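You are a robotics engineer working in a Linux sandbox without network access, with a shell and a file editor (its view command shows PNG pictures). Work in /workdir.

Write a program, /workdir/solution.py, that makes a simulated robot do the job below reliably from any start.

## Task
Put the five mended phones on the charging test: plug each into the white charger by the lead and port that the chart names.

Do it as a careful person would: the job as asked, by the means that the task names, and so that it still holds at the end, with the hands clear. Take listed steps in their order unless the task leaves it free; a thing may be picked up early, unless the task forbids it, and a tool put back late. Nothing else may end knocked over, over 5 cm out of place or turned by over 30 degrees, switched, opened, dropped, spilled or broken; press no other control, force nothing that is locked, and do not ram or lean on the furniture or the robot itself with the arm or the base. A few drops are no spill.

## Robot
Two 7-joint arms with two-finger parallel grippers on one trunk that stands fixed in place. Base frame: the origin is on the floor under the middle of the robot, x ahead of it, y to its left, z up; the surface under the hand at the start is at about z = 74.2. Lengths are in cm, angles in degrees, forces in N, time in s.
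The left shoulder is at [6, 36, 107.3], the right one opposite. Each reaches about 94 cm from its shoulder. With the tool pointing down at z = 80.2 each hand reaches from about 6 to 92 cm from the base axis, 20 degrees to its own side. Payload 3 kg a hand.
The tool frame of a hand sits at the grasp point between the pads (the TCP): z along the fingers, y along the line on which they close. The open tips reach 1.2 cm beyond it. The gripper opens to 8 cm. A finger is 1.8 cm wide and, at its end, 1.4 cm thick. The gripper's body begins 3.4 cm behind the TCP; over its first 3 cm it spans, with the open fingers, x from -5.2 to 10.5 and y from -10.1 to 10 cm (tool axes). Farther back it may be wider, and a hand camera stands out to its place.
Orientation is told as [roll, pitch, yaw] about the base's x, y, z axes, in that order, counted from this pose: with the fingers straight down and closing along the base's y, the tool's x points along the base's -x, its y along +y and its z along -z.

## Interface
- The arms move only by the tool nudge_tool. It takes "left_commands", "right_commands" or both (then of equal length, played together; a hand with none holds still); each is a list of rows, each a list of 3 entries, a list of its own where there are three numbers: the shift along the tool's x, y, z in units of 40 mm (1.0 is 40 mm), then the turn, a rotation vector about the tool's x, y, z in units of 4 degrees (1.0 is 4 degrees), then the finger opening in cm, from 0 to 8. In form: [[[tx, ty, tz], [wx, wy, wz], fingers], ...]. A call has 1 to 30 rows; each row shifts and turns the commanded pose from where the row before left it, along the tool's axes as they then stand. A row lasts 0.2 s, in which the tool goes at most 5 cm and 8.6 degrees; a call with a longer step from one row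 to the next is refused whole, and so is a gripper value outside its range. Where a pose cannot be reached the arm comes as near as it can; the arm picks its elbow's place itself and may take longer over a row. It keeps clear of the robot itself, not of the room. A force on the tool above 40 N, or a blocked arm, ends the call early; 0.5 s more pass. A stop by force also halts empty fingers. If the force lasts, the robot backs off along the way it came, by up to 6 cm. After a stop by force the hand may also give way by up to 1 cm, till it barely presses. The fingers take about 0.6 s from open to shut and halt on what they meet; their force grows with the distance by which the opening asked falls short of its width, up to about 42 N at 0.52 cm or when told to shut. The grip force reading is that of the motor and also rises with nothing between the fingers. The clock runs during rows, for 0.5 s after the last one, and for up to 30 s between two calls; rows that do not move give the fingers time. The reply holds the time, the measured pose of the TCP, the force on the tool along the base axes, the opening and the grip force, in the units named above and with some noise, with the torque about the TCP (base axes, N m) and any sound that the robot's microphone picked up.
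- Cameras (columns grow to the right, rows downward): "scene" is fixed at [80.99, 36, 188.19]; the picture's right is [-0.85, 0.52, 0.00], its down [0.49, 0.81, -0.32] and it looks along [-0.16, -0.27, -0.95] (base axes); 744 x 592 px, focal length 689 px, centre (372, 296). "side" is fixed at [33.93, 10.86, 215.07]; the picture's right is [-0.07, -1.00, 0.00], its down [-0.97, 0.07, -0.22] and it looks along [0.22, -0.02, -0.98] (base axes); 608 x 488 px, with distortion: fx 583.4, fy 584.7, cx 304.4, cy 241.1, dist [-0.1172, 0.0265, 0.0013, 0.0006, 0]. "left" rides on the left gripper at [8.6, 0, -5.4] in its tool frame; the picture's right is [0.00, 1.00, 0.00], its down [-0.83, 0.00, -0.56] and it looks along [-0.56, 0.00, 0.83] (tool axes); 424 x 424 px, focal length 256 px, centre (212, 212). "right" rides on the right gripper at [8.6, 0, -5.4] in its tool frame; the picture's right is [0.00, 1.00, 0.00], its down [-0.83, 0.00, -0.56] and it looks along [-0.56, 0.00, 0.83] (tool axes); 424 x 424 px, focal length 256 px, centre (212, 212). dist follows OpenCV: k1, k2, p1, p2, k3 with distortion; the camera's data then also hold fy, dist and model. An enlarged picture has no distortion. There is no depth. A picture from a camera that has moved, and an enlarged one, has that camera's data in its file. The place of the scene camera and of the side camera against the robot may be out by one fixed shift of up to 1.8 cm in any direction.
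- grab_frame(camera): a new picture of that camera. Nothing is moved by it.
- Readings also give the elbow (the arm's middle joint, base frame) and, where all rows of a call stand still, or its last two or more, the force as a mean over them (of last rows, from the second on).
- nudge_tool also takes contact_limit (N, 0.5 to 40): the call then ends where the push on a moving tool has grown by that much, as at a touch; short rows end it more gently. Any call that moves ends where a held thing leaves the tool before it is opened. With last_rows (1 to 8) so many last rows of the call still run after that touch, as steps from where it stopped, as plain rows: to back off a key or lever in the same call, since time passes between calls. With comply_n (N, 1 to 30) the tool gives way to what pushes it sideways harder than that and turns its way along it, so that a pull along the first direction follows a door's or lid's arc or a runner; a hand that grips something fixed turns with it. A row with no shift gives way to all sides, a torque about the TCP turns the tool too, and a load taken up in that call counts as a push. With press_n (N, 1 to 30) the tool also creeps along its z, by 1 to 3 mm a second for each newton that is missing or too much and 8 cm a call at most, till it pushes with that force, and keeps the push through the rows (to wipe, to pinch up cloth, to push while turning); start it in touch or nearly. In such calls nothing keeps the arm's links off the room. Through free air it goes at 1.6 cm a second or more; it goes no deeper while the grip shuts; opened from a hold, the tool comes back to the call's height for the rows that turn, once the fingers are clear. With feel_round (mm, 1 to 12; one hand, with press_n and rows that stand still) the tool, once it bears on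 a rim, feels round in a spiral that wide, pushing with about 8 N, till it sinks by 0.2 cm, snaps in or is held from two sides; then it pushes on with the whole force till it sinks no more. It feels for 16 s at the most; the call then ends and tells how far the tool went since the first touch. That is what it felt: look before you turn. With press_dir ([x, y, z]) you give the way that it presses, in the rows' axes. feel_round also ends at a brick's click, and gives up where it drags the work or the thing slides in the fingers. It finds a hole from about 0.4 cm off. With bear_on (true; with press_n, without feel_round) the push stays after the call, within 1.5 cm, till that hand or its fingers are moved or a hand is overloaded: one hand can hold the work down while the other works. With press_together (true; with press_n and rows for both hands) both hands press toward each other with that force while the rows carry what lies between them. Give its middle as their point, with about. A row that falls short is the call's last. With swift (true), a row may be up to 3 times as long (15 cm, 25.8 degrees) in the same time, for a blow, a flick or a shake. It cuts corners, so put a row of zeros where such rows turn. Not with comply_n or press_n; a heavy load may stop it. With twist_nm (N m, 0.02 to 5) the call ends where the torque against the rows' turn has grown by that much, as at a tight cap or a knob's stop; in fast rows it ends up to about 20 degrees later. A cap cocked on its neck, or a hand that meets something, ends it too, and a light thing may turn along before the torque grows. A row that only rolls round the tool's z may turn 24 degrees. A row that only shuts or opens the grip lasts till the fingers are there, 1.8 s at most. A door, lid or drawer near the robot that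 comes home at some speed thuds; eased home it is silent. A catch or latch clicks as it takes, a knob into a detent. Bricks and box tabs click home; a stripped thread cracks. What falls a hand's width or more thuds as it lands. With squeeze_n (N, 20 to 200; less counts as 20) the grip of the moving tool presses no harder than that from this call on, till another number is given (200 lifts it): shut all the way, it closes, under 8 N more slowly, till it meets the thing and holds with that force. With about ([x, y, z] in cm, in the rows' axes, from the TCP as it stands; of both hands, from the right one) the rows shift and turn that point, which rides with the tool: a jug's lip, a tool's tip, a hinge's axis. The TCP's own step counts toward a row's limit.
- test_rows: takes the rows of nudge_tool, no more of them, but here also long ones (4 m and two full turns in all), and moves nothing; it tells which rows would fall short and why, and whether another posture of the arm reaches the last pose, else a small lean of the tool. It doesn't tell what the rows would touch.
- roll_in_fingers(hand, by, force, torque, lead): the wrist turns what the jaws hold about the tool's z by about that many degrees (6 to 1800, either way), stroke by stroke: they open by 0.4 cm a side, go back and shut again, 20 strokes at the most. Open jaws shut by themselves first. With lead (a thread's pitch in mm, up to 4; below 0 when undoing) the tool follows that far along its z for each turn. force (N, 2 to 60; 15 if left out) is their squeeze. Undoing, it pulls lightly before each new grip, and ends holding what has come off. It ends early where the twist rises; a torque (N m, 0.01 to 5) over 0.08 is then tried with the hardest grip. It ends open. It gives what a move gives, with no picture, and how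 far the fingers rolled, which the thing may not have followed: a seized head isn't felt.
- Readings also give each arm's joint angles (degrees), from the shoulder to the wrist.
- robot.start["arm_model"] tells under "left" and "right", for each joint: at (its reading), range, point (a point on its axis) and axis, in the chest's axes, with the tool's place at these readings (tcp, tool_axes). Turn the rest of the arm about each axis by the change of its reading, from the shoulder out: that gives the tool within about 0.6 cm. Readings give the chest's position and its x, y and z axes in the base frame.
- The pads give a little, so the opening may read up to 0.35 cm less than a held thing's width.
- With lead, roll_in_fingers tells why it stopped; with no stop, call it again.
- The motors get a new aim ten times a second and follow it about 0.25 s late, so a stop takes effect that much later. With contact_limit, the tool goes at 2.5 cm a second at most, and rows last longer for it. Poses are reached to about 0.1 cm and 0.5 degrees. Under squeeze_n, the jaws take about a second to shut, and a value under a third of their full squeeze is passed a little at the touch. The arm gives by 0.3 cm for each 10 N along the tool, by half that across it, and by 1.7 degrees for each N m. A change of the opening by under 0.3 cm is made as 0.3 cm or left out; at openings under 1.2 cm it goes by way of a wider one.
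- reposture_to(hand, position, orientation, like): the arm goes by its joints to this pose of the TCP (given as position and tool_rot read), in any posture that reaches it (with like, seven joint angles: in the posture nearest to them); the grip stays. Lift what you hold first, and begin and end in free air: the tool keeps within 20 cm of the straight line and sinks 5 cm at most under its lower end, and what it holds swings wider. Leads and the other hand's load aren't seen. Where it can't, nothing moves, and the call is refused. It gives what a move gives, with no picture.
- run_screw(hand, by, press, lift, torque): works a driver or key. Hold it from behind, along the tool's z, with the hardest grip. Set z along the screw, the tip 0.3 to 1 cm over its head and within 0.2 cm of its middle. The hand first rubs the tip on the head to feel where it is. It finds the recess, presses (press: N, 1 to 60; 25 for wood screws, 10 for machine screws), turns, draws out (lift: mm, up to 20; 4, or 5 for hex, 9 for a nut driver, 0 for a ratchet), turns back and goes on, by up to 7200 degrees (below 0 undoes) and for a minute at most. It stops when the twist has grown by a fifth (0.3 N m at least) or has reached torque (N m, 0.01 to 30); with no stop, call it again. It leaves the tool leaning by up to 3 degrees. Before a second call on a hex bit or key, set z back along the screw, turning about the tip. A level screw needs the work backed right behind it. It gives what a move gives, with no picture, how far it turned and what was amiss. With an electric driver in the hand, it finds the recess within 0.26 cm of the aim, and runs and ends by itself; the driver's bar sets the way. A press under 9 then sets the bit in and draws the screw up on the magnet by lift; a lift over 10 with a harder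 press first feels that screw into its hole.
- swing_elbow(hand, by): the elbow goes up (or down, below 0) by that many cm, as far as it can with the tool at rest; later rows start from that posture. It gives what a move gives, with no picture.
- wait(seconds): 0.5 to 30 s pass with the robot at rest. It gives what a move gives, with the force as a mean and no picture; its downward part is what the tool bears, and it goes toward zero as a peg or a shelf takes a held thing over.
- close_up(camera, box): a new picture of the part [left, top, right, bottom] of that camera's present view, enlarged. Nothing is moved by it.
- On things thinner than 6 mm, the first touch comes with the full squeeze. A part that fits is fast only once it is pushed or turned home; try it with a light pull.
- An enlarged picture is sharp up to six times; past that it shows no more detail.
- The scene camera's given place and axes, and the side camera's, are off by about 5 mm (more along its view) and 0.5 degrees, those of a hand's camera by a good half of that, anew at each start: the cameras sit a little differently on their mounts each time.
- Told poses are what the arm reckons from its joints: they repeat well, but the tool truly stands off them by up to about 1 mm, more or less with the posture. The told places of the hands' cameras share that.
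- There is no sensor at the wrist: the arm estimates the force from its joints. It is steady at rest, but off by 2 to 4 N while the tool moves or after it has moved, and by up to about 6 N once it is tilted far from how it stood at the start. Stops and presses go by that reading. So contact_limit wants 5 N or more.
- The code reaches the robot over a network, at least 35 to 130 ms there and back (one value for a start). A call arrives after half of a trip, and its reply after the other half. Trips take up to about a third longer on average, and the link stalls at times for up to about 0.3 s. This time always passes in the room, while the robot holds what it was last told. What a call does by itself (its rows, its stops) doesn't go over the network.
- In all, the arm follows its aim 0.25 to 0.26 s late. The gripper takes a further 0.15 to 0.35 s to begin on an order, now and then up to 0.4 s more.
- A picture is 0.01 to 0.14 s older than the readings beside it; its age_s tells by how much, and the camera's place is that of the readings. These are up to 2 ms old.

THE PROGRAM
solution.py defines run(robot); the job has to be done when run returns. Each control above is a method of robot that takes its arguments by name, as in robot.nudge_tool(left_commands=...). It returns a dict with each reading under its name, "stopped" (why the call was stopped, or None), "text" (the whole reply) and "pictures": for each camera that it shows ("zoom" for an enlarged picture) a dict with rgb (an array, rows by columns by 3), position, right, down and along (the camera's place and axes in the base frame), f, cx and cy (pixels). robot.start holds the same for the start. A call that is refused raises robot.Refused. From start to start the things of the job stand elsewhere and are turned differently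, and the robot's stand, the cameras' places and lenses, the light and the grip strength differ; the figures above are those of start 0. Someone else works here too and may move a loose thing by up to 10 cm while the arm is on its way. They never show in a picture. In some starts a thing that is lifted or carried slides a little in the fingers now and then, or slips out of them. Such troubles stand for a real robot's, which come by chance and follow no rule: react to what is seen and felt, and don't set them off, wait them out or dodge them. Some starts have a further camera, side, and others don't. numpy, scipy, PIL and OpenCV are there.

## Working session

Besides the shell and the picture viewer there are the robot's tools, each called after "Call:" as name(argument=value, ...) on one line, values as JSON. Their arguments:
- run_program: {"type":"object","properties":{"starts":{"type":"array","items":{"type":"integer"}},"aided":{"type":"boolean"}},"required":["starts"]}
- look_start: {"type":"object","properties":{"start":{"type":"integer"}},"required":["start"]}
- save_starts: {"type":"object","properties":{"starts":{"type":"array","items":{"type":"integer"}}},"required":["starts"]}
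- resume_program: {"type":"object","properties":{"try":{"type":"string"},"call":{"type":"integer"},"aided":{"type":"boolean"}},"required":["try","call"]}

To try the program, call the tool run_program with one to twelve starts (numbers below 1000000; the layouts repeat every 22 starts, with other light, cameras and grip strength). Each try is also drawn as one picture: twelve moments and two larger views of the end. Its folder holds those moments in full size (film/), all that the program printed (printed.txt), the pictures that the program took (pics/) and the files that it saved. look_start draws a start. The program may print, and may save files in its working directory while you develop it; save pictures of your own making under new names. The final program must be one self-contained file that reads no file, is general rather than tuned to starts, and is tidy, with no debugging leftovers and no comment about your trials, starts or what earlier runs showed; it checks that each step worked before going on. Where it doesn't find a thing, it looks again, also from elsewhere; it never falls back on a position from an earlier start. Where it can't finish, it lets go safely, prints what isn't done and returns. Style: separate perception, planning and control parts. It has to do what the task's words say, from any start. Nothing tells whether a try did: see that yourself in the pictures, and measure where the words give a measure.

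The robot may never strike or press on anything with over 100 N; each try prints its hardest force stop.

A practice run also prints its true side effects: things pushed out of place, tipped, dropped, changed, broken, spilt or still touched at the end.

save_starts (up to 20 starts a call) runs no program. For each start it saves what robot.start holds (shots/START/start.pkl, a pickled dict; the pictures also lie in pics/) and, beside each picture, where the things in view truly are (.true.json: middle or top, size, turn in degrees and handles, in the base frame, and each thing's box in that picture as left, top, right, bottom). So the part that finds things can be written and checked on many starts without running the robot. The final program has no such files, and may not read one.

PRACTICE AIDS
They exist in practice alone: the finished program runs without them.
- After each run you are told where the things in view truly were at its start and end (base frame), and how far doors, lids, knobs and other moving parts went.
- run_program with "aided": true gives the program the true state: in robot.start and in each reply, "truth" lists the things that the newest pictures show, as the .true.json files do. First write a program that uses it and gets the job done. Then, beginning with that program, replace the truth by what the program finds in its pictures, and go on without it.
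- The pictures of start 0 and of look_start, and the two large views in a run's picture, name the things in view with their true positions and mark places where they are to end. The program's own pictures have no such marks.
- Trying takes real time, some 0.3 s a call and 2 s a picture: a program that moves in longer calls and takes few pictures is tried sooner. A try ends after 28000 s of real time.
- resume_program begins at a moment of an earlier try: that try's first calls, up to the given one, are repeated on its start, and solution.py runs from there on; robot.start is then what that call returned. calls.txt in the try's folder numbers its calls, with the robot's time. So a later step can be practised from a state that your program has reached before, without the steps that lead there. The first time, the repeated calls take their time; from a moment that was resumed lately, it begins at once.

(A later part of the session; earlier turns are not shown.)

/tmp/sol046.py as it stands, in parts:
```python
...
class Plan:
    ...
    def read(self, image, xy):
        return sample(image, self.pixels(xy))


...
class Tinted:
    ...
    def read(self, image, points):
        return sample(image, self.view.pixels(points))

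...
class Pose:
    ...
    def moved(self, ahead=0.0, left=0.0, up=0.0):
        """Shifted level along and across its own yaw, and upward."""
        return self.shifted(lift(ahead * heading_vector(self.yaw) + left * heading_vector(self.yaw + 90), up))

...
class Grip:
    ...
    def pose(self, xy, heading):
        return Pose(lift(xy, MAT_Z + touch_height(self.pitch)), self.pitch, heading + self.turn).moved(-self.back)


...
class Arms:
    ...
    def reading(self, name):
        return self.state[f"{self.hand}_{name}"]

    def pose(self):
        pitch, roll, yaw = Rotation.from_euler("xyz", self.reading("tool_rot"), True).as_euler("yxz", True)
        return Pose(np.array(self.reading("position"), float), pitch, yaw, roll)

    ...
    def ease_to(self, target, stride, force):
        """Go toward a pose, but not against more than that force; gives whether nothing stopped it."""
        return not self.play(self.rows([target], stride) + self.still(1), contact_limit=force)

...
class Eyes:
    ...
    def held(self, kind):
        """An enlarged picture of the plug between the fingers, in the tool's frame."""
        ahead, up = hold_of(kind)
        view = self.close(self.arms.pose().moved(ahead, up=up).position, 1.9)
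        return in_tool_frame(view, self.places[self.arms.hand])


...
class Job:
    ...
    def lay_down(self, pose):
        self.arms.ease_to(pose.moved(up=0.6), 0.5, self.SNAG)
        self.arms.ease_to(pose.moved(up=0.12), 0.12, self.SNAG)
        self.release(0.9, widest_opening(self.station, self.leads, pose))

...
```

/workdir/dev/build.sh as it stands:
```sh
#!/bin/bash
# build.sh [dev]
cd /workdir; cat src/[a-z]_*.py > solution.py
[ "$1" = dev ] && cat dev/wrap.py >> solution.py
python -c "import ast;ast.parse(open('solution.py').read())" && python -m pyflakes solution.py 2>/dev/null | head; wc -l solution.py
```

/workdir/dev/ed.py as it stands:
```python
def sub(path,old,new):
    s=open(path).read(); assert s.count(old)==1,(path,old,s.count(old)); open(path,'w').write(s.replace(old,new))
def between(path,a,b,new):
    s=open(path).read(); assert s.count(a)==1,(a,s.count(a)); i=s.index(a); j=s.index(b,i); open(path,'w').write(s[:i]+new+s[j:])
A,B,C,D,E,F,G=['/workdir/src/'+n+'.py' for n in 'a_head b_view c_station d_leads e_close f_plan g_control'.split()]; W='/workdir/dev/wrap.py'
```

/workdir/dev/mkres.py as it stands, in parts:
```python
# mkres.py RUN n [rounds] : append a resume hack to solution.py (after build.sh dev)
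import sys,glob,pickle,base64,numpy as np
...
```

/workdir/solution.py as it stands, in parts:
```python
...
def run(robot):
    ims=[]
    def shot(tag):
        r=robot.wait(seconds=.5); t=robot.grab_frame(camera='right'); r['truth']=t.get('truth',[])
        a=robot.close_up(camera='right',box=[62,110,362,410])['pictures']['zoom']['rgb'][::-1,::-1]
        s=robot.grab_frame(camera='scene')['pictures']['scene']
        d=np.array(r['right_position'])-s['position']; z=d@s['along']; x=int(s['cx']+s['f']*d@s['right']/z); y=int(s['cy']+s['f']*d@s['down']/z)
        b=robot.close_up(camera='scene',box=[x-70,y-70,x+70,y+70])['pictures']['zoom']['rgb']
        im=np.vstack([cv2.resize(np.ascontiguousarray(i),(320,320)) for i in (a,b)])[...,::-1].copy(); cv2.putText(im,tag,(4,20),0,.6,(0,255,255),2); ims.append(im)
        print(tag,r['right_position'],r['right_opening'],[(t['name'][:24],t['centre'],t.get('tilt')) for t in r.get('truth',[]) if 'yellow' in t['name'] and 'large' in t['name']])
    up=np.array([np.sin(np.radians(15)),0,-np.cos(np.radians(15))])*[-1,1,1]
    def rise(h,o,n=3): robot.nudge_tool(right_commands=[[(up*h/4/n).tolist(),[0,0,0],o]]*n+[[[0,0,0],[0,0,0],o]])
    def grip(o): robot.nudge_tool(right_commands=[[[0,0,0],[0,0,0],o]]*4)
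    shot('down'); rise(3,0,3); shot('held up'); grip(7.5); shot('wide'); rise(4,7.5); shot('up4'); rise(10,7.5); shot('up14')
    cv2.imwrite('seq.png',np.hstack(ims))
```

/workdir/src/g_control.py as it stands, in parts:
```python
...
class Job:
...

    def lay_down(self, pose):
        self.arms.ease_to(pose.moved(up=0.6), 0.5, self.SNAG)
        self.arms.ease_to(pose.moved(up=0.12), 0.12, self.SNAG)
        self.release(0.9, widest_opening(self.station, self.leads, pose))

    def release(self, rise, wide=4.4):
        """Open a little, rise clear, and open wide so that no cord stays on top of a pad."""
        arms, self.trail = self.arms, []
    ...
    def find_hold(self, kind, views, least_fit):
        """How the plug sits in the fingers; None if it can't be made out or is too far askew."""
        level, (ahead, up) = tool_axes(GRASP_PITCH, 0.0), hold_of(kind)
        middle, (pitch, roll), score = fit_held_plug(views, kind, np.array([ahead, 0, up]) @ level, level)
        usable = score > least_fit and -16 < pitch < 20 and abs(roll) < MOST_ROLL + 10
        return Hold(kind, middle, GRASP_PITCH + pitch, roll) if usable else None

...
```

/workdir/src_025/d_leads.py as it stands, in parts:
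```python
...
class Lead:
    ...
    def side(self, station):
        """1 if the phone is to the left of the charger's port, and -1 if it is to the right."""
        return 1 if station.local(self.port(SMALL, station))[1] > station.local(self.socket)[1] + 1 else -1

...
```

Call:
resume_program(try="046_start87", call=261, aided=true)

```text
start 87: the program ran to its end; ended at 499 s after 29 calls; force stops 0; side effects: none; picture: runs/049_start87/film.png
truly, at the start (base frame, cm): green lead middle [66.3, 23.9, 74.4]; large green plug middle [62.9, 14.0, 74.6], turned 173.0 degrees; oval green plug middle [67.3, 13.5, 74.5], turned 173.0 degrees; red lead middle [55.9, 12.3, 74.4]; large red plug middle [54.1, 2.0, 74.6], turned -178.0 degrees; small red plug middle [58.5, 2.3, 74.5], turned -178.0 degrees; yellow lead middle [62.6, -15.8, 74.4]; large yellow plug middle [60.3, -5.7, 74.6], turned 2.0 degrees; oval yellow plug middle [64.4, -5.4, 74.5], turned -4.0 degrees; white lead middle [54.2, -13.8, 74.3]; large white plug middle [49.3, -4.6, 74.4], turned 16.0 degrees; small white plug middle [53.4, -3.5, 74.4], turned 17.0 degrees; blue lead middle [72.4, -30.6, 74.4]; large blue plug middle [70.5, -20.3, 74.6], turned -2.0 degrees; oval blue plug middle [74.9, -20.5, 74.5], turned -2.0 degrees; mended phone middle [82.5, 14.2, 80.0], turned -90.0 degrees
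truly, at the end (base frame, cm): green lead middle [57.7, 6.7, 74.7]; large green plug middle [69.7, 2.6, 76.4], turned -90.0 degrees; oval green plug middle [63.2, 17.6, 74.5], turned -48.0 degrees; red lead middle [54.9, -2.4, 74.5]; large red plug middle [69.7, -4.6, 76.4], turned -90.0 degrees; small red plug middle [48.4, 10.8, 74.3], turned 11.0 degrees; yellow lead middle [51.0, -15.3, 74.5]; large yellow plug middle [62.3, -13.3, 74.7], turned -119.0 degrees; oval yellow plug middle [53.8, -29.0, 74.5], turned -156.0 degrees; white lead middle [54.6, -5.2, 74.8]; large white plug middle [69.7, -8.2, 76.4], turned -90.0 degrees; small white plug middle [42.2, -13.2, 74.3], turned 141.0 degrees; blue lead middle [72.4, -30.6, 74.4]; large blue plug middle [70.5, -20.3, 74.6], turned -2.0 degrees; oval blue plug middle [74.9, -20.5, 74.5], turned -2.0 degrees; mended phone middle [82.5, -16.2, 80.0], turned -90.0 degrees
down [55.98, -17.35, 75.62] 0.18 [('large yellow plug', [62.7, -14.8, 75.2], 99)]
held up [55.95, -17.32, 78.62] 0.18 [('large yellow plug', [62.3, -14.6, 75.2], 75)]
wide [55.95, -17.32, 78.62] 7.48 [('large yellow plug', [62.2, -13.8, 75.4], 66)]
up4 [56.0, -17.37, 82.66] 7.48 [('large yellow plug', [62.3, -13.3, 74.7], 86)]
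up14 [55.97, -17.44, 92.66] 7.48 [('large yellow plug', [62.3, -13.3, 74.7], 86)]
```

View /workdir/runs/049_start87/seq.png

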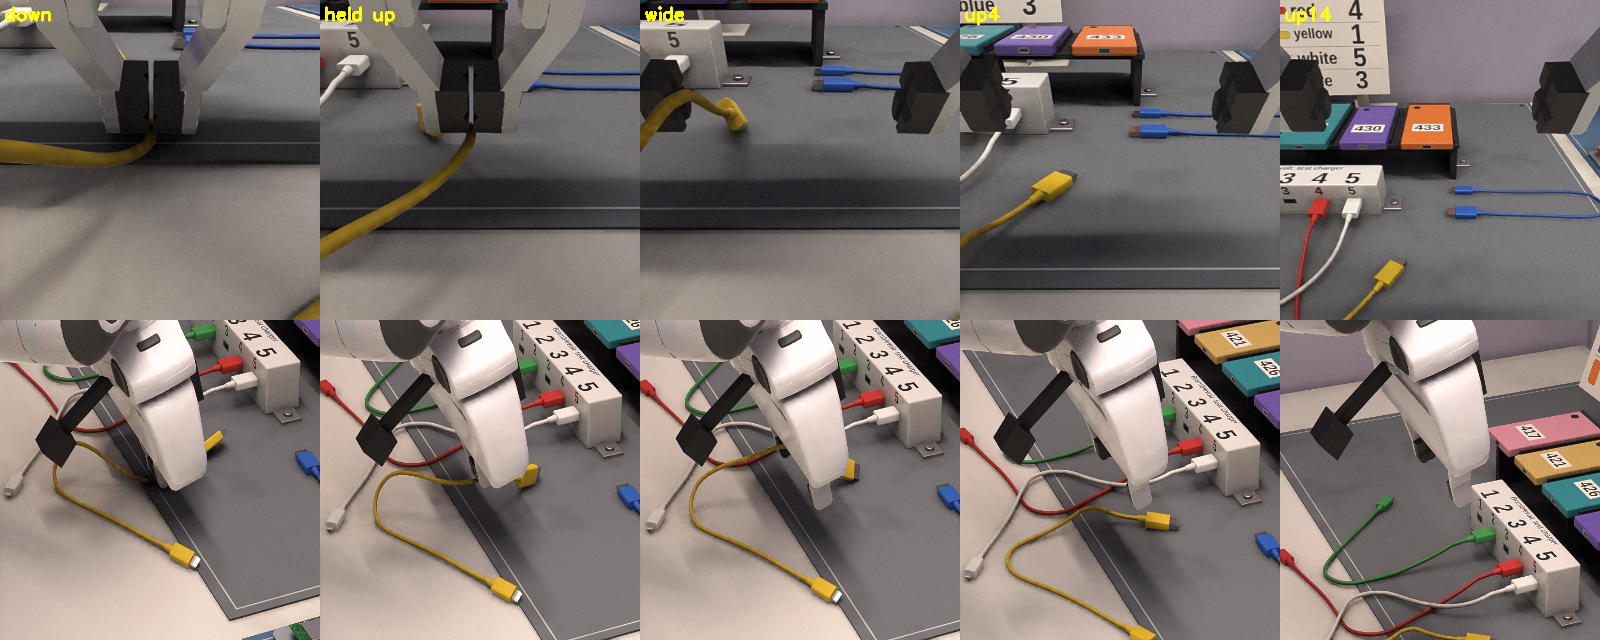

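```bash
cd /workdir && python - <<'E'
s=open('solution.py').read()
i=s.index("    shot('down')")
s=s[:i]+'''    def side(d,o): robot.nudge_tool(right_commands=[[[0,d/4/5,0],[0,0,0],o]]*5+[[[0,0,0],[0,0,0],o]])
    grip(1.4); rise(.9,1.4,1); grip(7.5); rise(9,7.5); grip(0); shot('shut'); rise(-7.5,0,8); grip(7.5); shot('low')
    side(-5,7.5); rise(7.5,7.5); grip(0); shot('right, shut'); rise(-7.5,0,8); grip(7.5); side(5,7.5); shot('left'); rise(7.5,7.5); grip(0); shot('shut')
    cv2.imwrite('seq.png',np.hstack(ims))
'''
open('solution.py','w').write(s)
E
```

```text
(no output)
```

Call:
resume_program(try="046_start87", call=261, aided=true)

```text
start 87: the program ran to its end; ended at 520 s after 40 calls; force stops 0; side effects: none; picture: runs/050_start87/film.png
truly, at the start (base frame, cm): green lead middle [66.3, 23.9, 74.4]; large green plug middle [62.9, 14.0, 74.6], turned 173.0 degrees; oval green plug middle [67.3, 13.5, 74.5], turned 173.0 degrees; red lead middle [55.9, 12.3, 74.4]; large red plug middle [54.1, 2.0, 74.6], turned -178.0 degrees; small red plug middle [58.5, 2.3, 74.5], turned -178.0 degrees; yellow lead middle [62.6, -15.8, 74.4]; large yellow plug middle [60.3, -5.7, 74.6], turned 2.0 degrees; oval yellow plug middle [64.4, -5.4, 74.5], turned -4.0 degrees; white lead middle [54.2, -13.8, 74.3]; large white plug middle [49.3, -4.6, 74.4], turned 16.0 degrees; small white plug middle [53.4, -3.5, 74.4], turned 17.0 degrees; blue lead middle [72.4, -30.6, 74.4]; large blue plug middle [70.5, -20.3, 74.6], turned -2.0 degrees; oval blue plug middle [74.9, -20.5, 74.5], turned -2.0 degrees; mended phone middle [82.5, 14.2, 80.0], turned -90.0 degrees
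truly, at the end (base frame, cm): green lead middle [57.7, 6.7, 74.7]; large green plug middle [69.7, 2.6, 76.4], turned -90.0 degrees; oval green plug middle [63.2, 17.6, 74.5], turned -48.0 degrees; red lead middle [54.9, -2.4, 74.5]; large red plug middle [69.7, -4.6, 76.4], turned -90.0 degrees; small red plug middle [48.4, 10.8, 74.3], turned 11.0 degrees; yellow lead middle [50.8, -21.2, 74.9]; large yellow plug middle [60.0, -23.6, 74.6], turned 90.0 degrees; oval yellow plug middle [52.8, -30.9, 74.5], turned 8.0 degrees; white lead middle [54.6, -5.2, 74.8]; large white plug middle [69.7, -8.2, 76.4], turned -90.0 degrees; small white plug middle [42.2, -13.2, 74.3], turned 141.0 degrees; blue lead middle [72.4, -30.6, 74.4]; large blue plug middle [70.5, -20.3, 74.6], turned -2.0 degrees; oval blue plug middle [74.9, -20.5, 74.5], turned -2.0 degrees; mended phone middle [82.5, -16.2, 80.0], turned -90.0 degrees
shut [55.96, -17.39, 85.53] 0.0 [('large yellow plug', [59.1, -17.1, 80.2], 14)]
low [55.98, -17.37, 78.06] 7.46 [('large yellow plug', [61.8, -16.9, 75.5], 53)]
right, shut [55.99, -22.36, 85.51] 0.0 [('large yellow plug', [59.3, -22.6, 80.9], 20)]
left [56.03, -17.31, 78.01] 7.52 [('large yellow plug', [60.5, -23.7, 74.6], 90)]
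shut [56.05, -17.36, 85.47] 0.0 [('large yellow plug', [60.0, -23.6, 74.6], 90)]
```

View /workdir/runs/050_start87/seq.png

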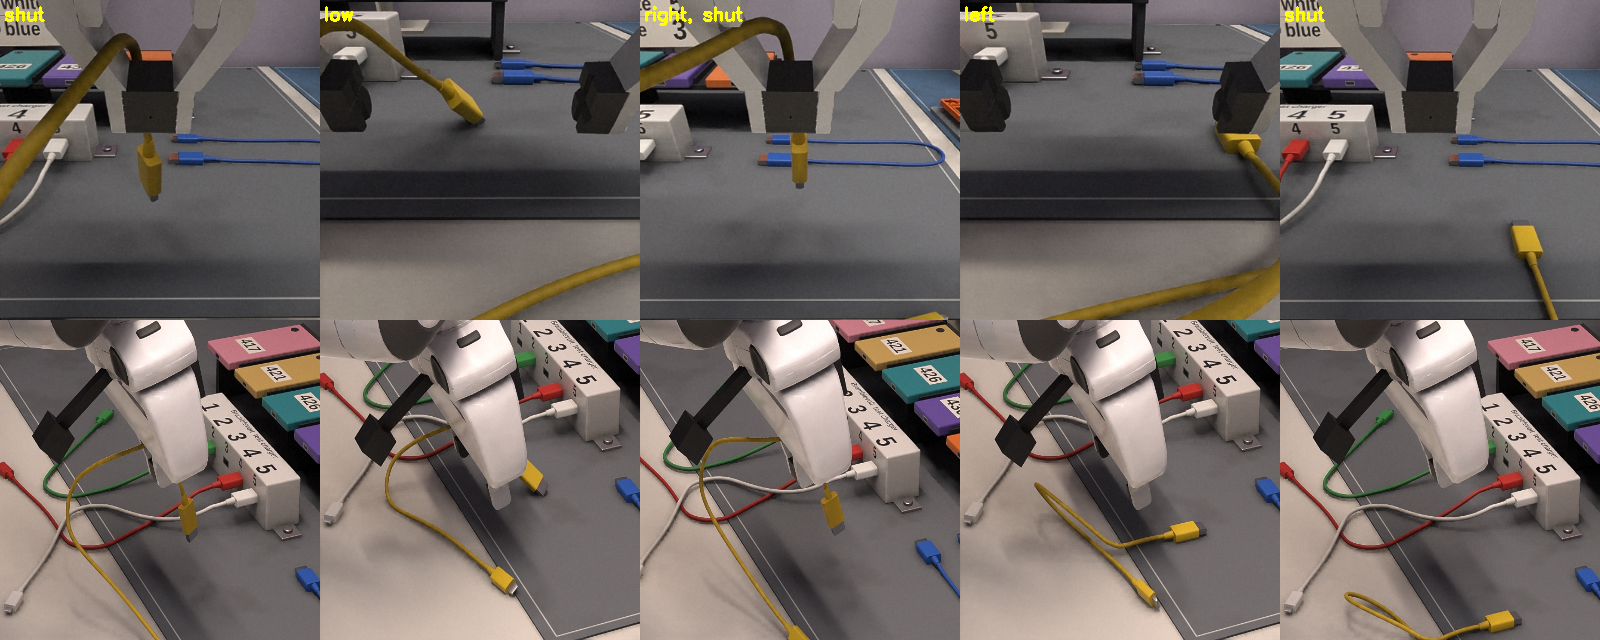

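```bash
cd /workdir && cat > /tmp/e2.py <<'E'
exec(open('/workdir/dev/ed.py').read())
sub(G,'''    def lay_down(self, pose):
        self.arms.ease_to(pose.moved(up=0.6), 0.5, self.SNAG)
        self.arms.ease_to(pose.moved(up=0.12), 0.12, self.SNAG)
''','''    def lay_down(self, pose):
        """Put down what is held. A cord is let go from higher up, or it might spring up onto a pad."""
        self.arms.ease_to(pose.moved(up=0.6), 0.5, self.SNAG)
        self.arms.ease_to(pose.moved(up=0.12), 0.12, self.SNAG)
        if self.arms.reading("opening") < CORD_THICKNESS:
            self.arms.ease_to(pose.moved(up=3.5), 1.0, self.SNAG)
''')
sub(G,"-16 < pitch < 20 and","-16 < pitch < 22 and")
E
python /tmp/e2.py
dev/build.sh dev; python dev/mkres.py 046_start87 90 3
```

```text
2240 solution.py
call 903
```

Call:
resume_program(try="046_start87", call=903, aided=true)

```text
start 87: the program ran to its end; ended at 1879 s after 127 calls; force stops 2, the hardest at 41 N; side effects: none; picture: runs/051_start87/film.png
truly, at the start (base frame, cm): green lead middle [66.3, 23.9, 74.4]; large green plug middle [62.9, 14.0, 74.6], turned 173.0 degrees; oval green plug middle [67.3, 13.5, 74.5], turned 173.0 degrees; red lead middle [55.9, 12.3, 74.4]; large red plug middle [54.1, 2.0, 74.6], turned -178.0 degrees; small red plug middle [58.5, 2.3, 74.5], turned -178.0 degrees; yellow lead middle [62.6, -15.8, 74.4]; large yellow plug middle [60.3, -5.7, 74.6], turned 2.0 degrees; oval yellow plug middle [64.4, -5.4, 74.5], turned -4.0 degrees; white lead middle [54.2, -13.8, 74.3]; large white plug middle [49.3, -4.6, 74.4], turned 16.0 degrees; small white plug middle [53.4, -3.5, 74.4], turned 17.0 degrees; blue lead middle [72.4, -30.6, 74.4]; large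 blue plug middle [70.5, -20.3, 74.6], turned -2.0 degrees; oval blue plug middle [74.9, -20.5, 74.5], turned -2.0 degrees; mended phone middle [82.5, 14.2, 80.0], turned -90.0 degrees
truly, at the end (base frame, cm): green lead middle [57.6, 8.8, 74.7]; large green plug middle [69.7, 2.6, 76.4], turned -90.0 degrees; oval green plug middle [59.8, 22.9, 74.5], turned -21.0 degrees; red lead middle [64.4, 3.8, 76.6]; large red plug middle [69.7, -4.6, 76.4], turned -91.0 degrees; small red plug middle [75.4, 6.6, 80.1], turned -90.0 degrees; yellow lead middle [58.0, 8.8, 76.0]; large yellow plug middle [69.8, 6.2, 76.4], turned 90.0 degrees; oval yellow plug middle [45.4, 4.8, 74.6], turned 99.0 degrees; white lead middle [55.1, -5.5, 74.6]; large white plug middle [69.7, -8.2, 76.4], turned -90.0 degrees; small white plug middle [43.3, -13.9, 74.3], turned 136.0 degrees; blue lead middle [58.6, 2.4, 75.0]; large blue plug middle [68.9, -1.8, 75.1], turned 59.0 degrees; oval blue plug middle [50.1, -6.1, 74.7], turned -45.0 degrees
Not done: the large plug of the lead for phone 5 from the left.
Not done: the small plug of the lead for phone 1 from the left.
Not done: the small plug of the lead for phone 3 from the left.
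Not done: the small plug of the lead for phone 5 from the left.
```

```bash
cd /workdir && cut -c1-250 runs/051_start87/log.txt | head -70; grep -n "" runs/046_start87/log.txt | sed -n '/\[839 /,/\[903 /p' | cut -c1-200
```

```text
[23 1652s] SCENE d001 gS(16,24,68|0.99) yS(32,5,78|0.98) bS(26,-5,-137|0.98) cpu4.7
[25 1662s]   gap d002 yellow large None true [43.92, -6.25, 74.4] port [70.5, 6.16, 76.32]
[27 1665s]   gap d003 yellow large None true [43.92, -6.25, 74.4] port [70.5, 6.16, 76.32]
[29 1667s]   gap d004 yellow large None true [43.92, -6.25, 74.4] port [70.5, 6.16, 76.32]
[31 1669s]   gap d005 yellow large None true [43.92, -6.25, 74.4] port [70.5, 6.16, 76.32]
[33 1670s]   gap d006 yellow large None true [43.92, -6.25, 74.4] port [70.5, 6.16, 76.32]
[35 1674s]   gap d007 green large (-0.07, 0.99) true [70.45, 2.6, 76.4] port [70.33, 2.56, 76.41]
[37 1676s]   gap d008 blue large None true [69.81, -1.47, 75.1] port [70.41, -1.04, 76.38]
[39 1678s]   gap d009 blue large None true [69.81, -1.47, 75.1] port [70.41, -1.04, 76.38]
[41 1680s]   gap d010 blue large None true [69.81, -1.47, 75.1] port [70.41, -1.04, 76.38]
[43 1682s]   gap d011 blue large None true [69.81, -1.47, 75.1] port [70.41, -1.04, 76.38]
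[45 1684s]   gap d012 blue large None true [69.81, -1.47, 75.1] port [70.41, -1.04, 76.38]
[47 1688s]   gap d013 red large (0.11, 0.99) true [70.45, -4.59, 76.4] port [70.49, -4.66, 76.36]
[49 1689s]   gap d014 white large (0.14, 0.89) true [70.45, -8.2, 76.4] port [70.51, -8.24, 76.38]
[62 1695s] SCENE d015 gS(16,24,69|0.99) yL(33,-5,-35|0.92) yS(32,5,78|0.98) bL(7,-0,-35|0.96) bS(26,-5,-138|0.98) cpu4.8
[62 1695s] STEP yellow large right cost 32.37 cord 2.0 at [36.69, -2.96] pitch/turn/head -15.0 0.0 -29 goal ([20.0, -16.5], 0) way [([36.0, -26.0], 96), ([37.0, -13.0], 41)]
[65 1706s]   aim d016
[68 1712s]   sink 0.07
[69 1714s]   grip 0.22 29.4
[95 1782s] SCENE d017 gS(16,24,69|0.99) yL(17,-17,22|0.99) yS(33,-25,-113|0.95) bL(7,-0,-36|0.95) bS(26,-5,-138|0.98) cpu5.1
[95 1782s] STEP yellow large right cost 17.89 cord 0.0 at [16.73, -17.09] pitch/turn/head -15.0 0.0 22 goal None way [([31.0, 4.0], 52), ([23.0, 14.0], 12)]
[97 1791s]   aim d018 err [-0.05, -0.05] 0 z 74.6 tilt 90
[101 1799s]   grip 1.5 30.0
[113 1856s]   port d019 [70.5, 6.18, 76.3] moved [-0.1, -0.16, -0.1] score 0.8
[114 1856s]   held d020 [-0.04, -0.1] up -1.0 roll 2.0 score 0.98 true [0.03, 0.01] up 1
[116 1858s]   port d021 [70.5, 6.17, 76.32] sight [-0.0, -0.01, 0.02] score 0.88
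[118 1866s]   seat True off [-0.03, 0.04, -0.07] pushes 1.23s
[119 1869s]   home 1.49s [68.89, 6.17, 77.44]
[124 1879s] END real 154 cpu 21 elbow 18.8
144:[839 1518s] SCENE d083 gS(16,24,69|0.99) rS(27,11,102|0.99) yS(29,2,-128|0.88) !ERR 0.1 52 bS(28,22,108|0.85) cpu6.1
145:[839 1518s] STEP red small right cost 14.86 cord 0.0 at [27.4, 11.42] pitch/turn/head -15.0 0.0 102 goal None way []
146:[841 1530s]   aim d084 err [-0.08, -0.04] 0 z 74.3 tilt 90
147:[844 1536s]   sink -0.07
148:[845 1538s]   grip 1.1 29.8
149:[853 1561s]   port d085 [76.22, 6.62, 79.97] moved [0.25, -0.09, -0.08] score 0.98
150:[854 1561s]   held d086 [0.01, 0.02] up -0.5 roll 0.0 score 0.97 true [0.08, 0.03] up -1
151:[856 1564s]   port d087 [76.22, 6.59, 79.97] sight [-0.0, -0.03, 0.0] score 0.98
152:[858 1570s]   seat True off [-0.14, 0.02, -0.04] pushes 1.34s
153:[859 1573s]   home 1.47s [74.47, 6.62, 81.03]
154:[875 1584s] SCENE d088 gS(16,23,68|0.99) yS(19,-1,-93|0.88) !ERR 0.2 65 bS(28,21,108|0.96) cpu5.1
155:[875 1584s] STEP yellow small left cost 32.54 cord 0.0 at [19.32, -1.28] pitch/turn/head -15.0 0.0 -93 goal ([30.0, -1.5], -121) way []
156:[879 1596s]   aim d089 err [0.33, 0.48] 68 z 74.9 tilt 80
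157:[883 1604s]   grip 0.64 29.5
158:[883 1604s] STEP UNKINK ([35.9, 0.1], -147, 10.4)
159:[903 1633s] SCENE d090 gS(17,23,70|0.99) yS(34,1,-150|0.98) bS(29,20,115|0.99) cpu4.8
```

```bash
cd /workdir && rm -rf runs/*/pics; dev/build.sh dev; cp -r src src_052
```

```text
2240 solution.py
```

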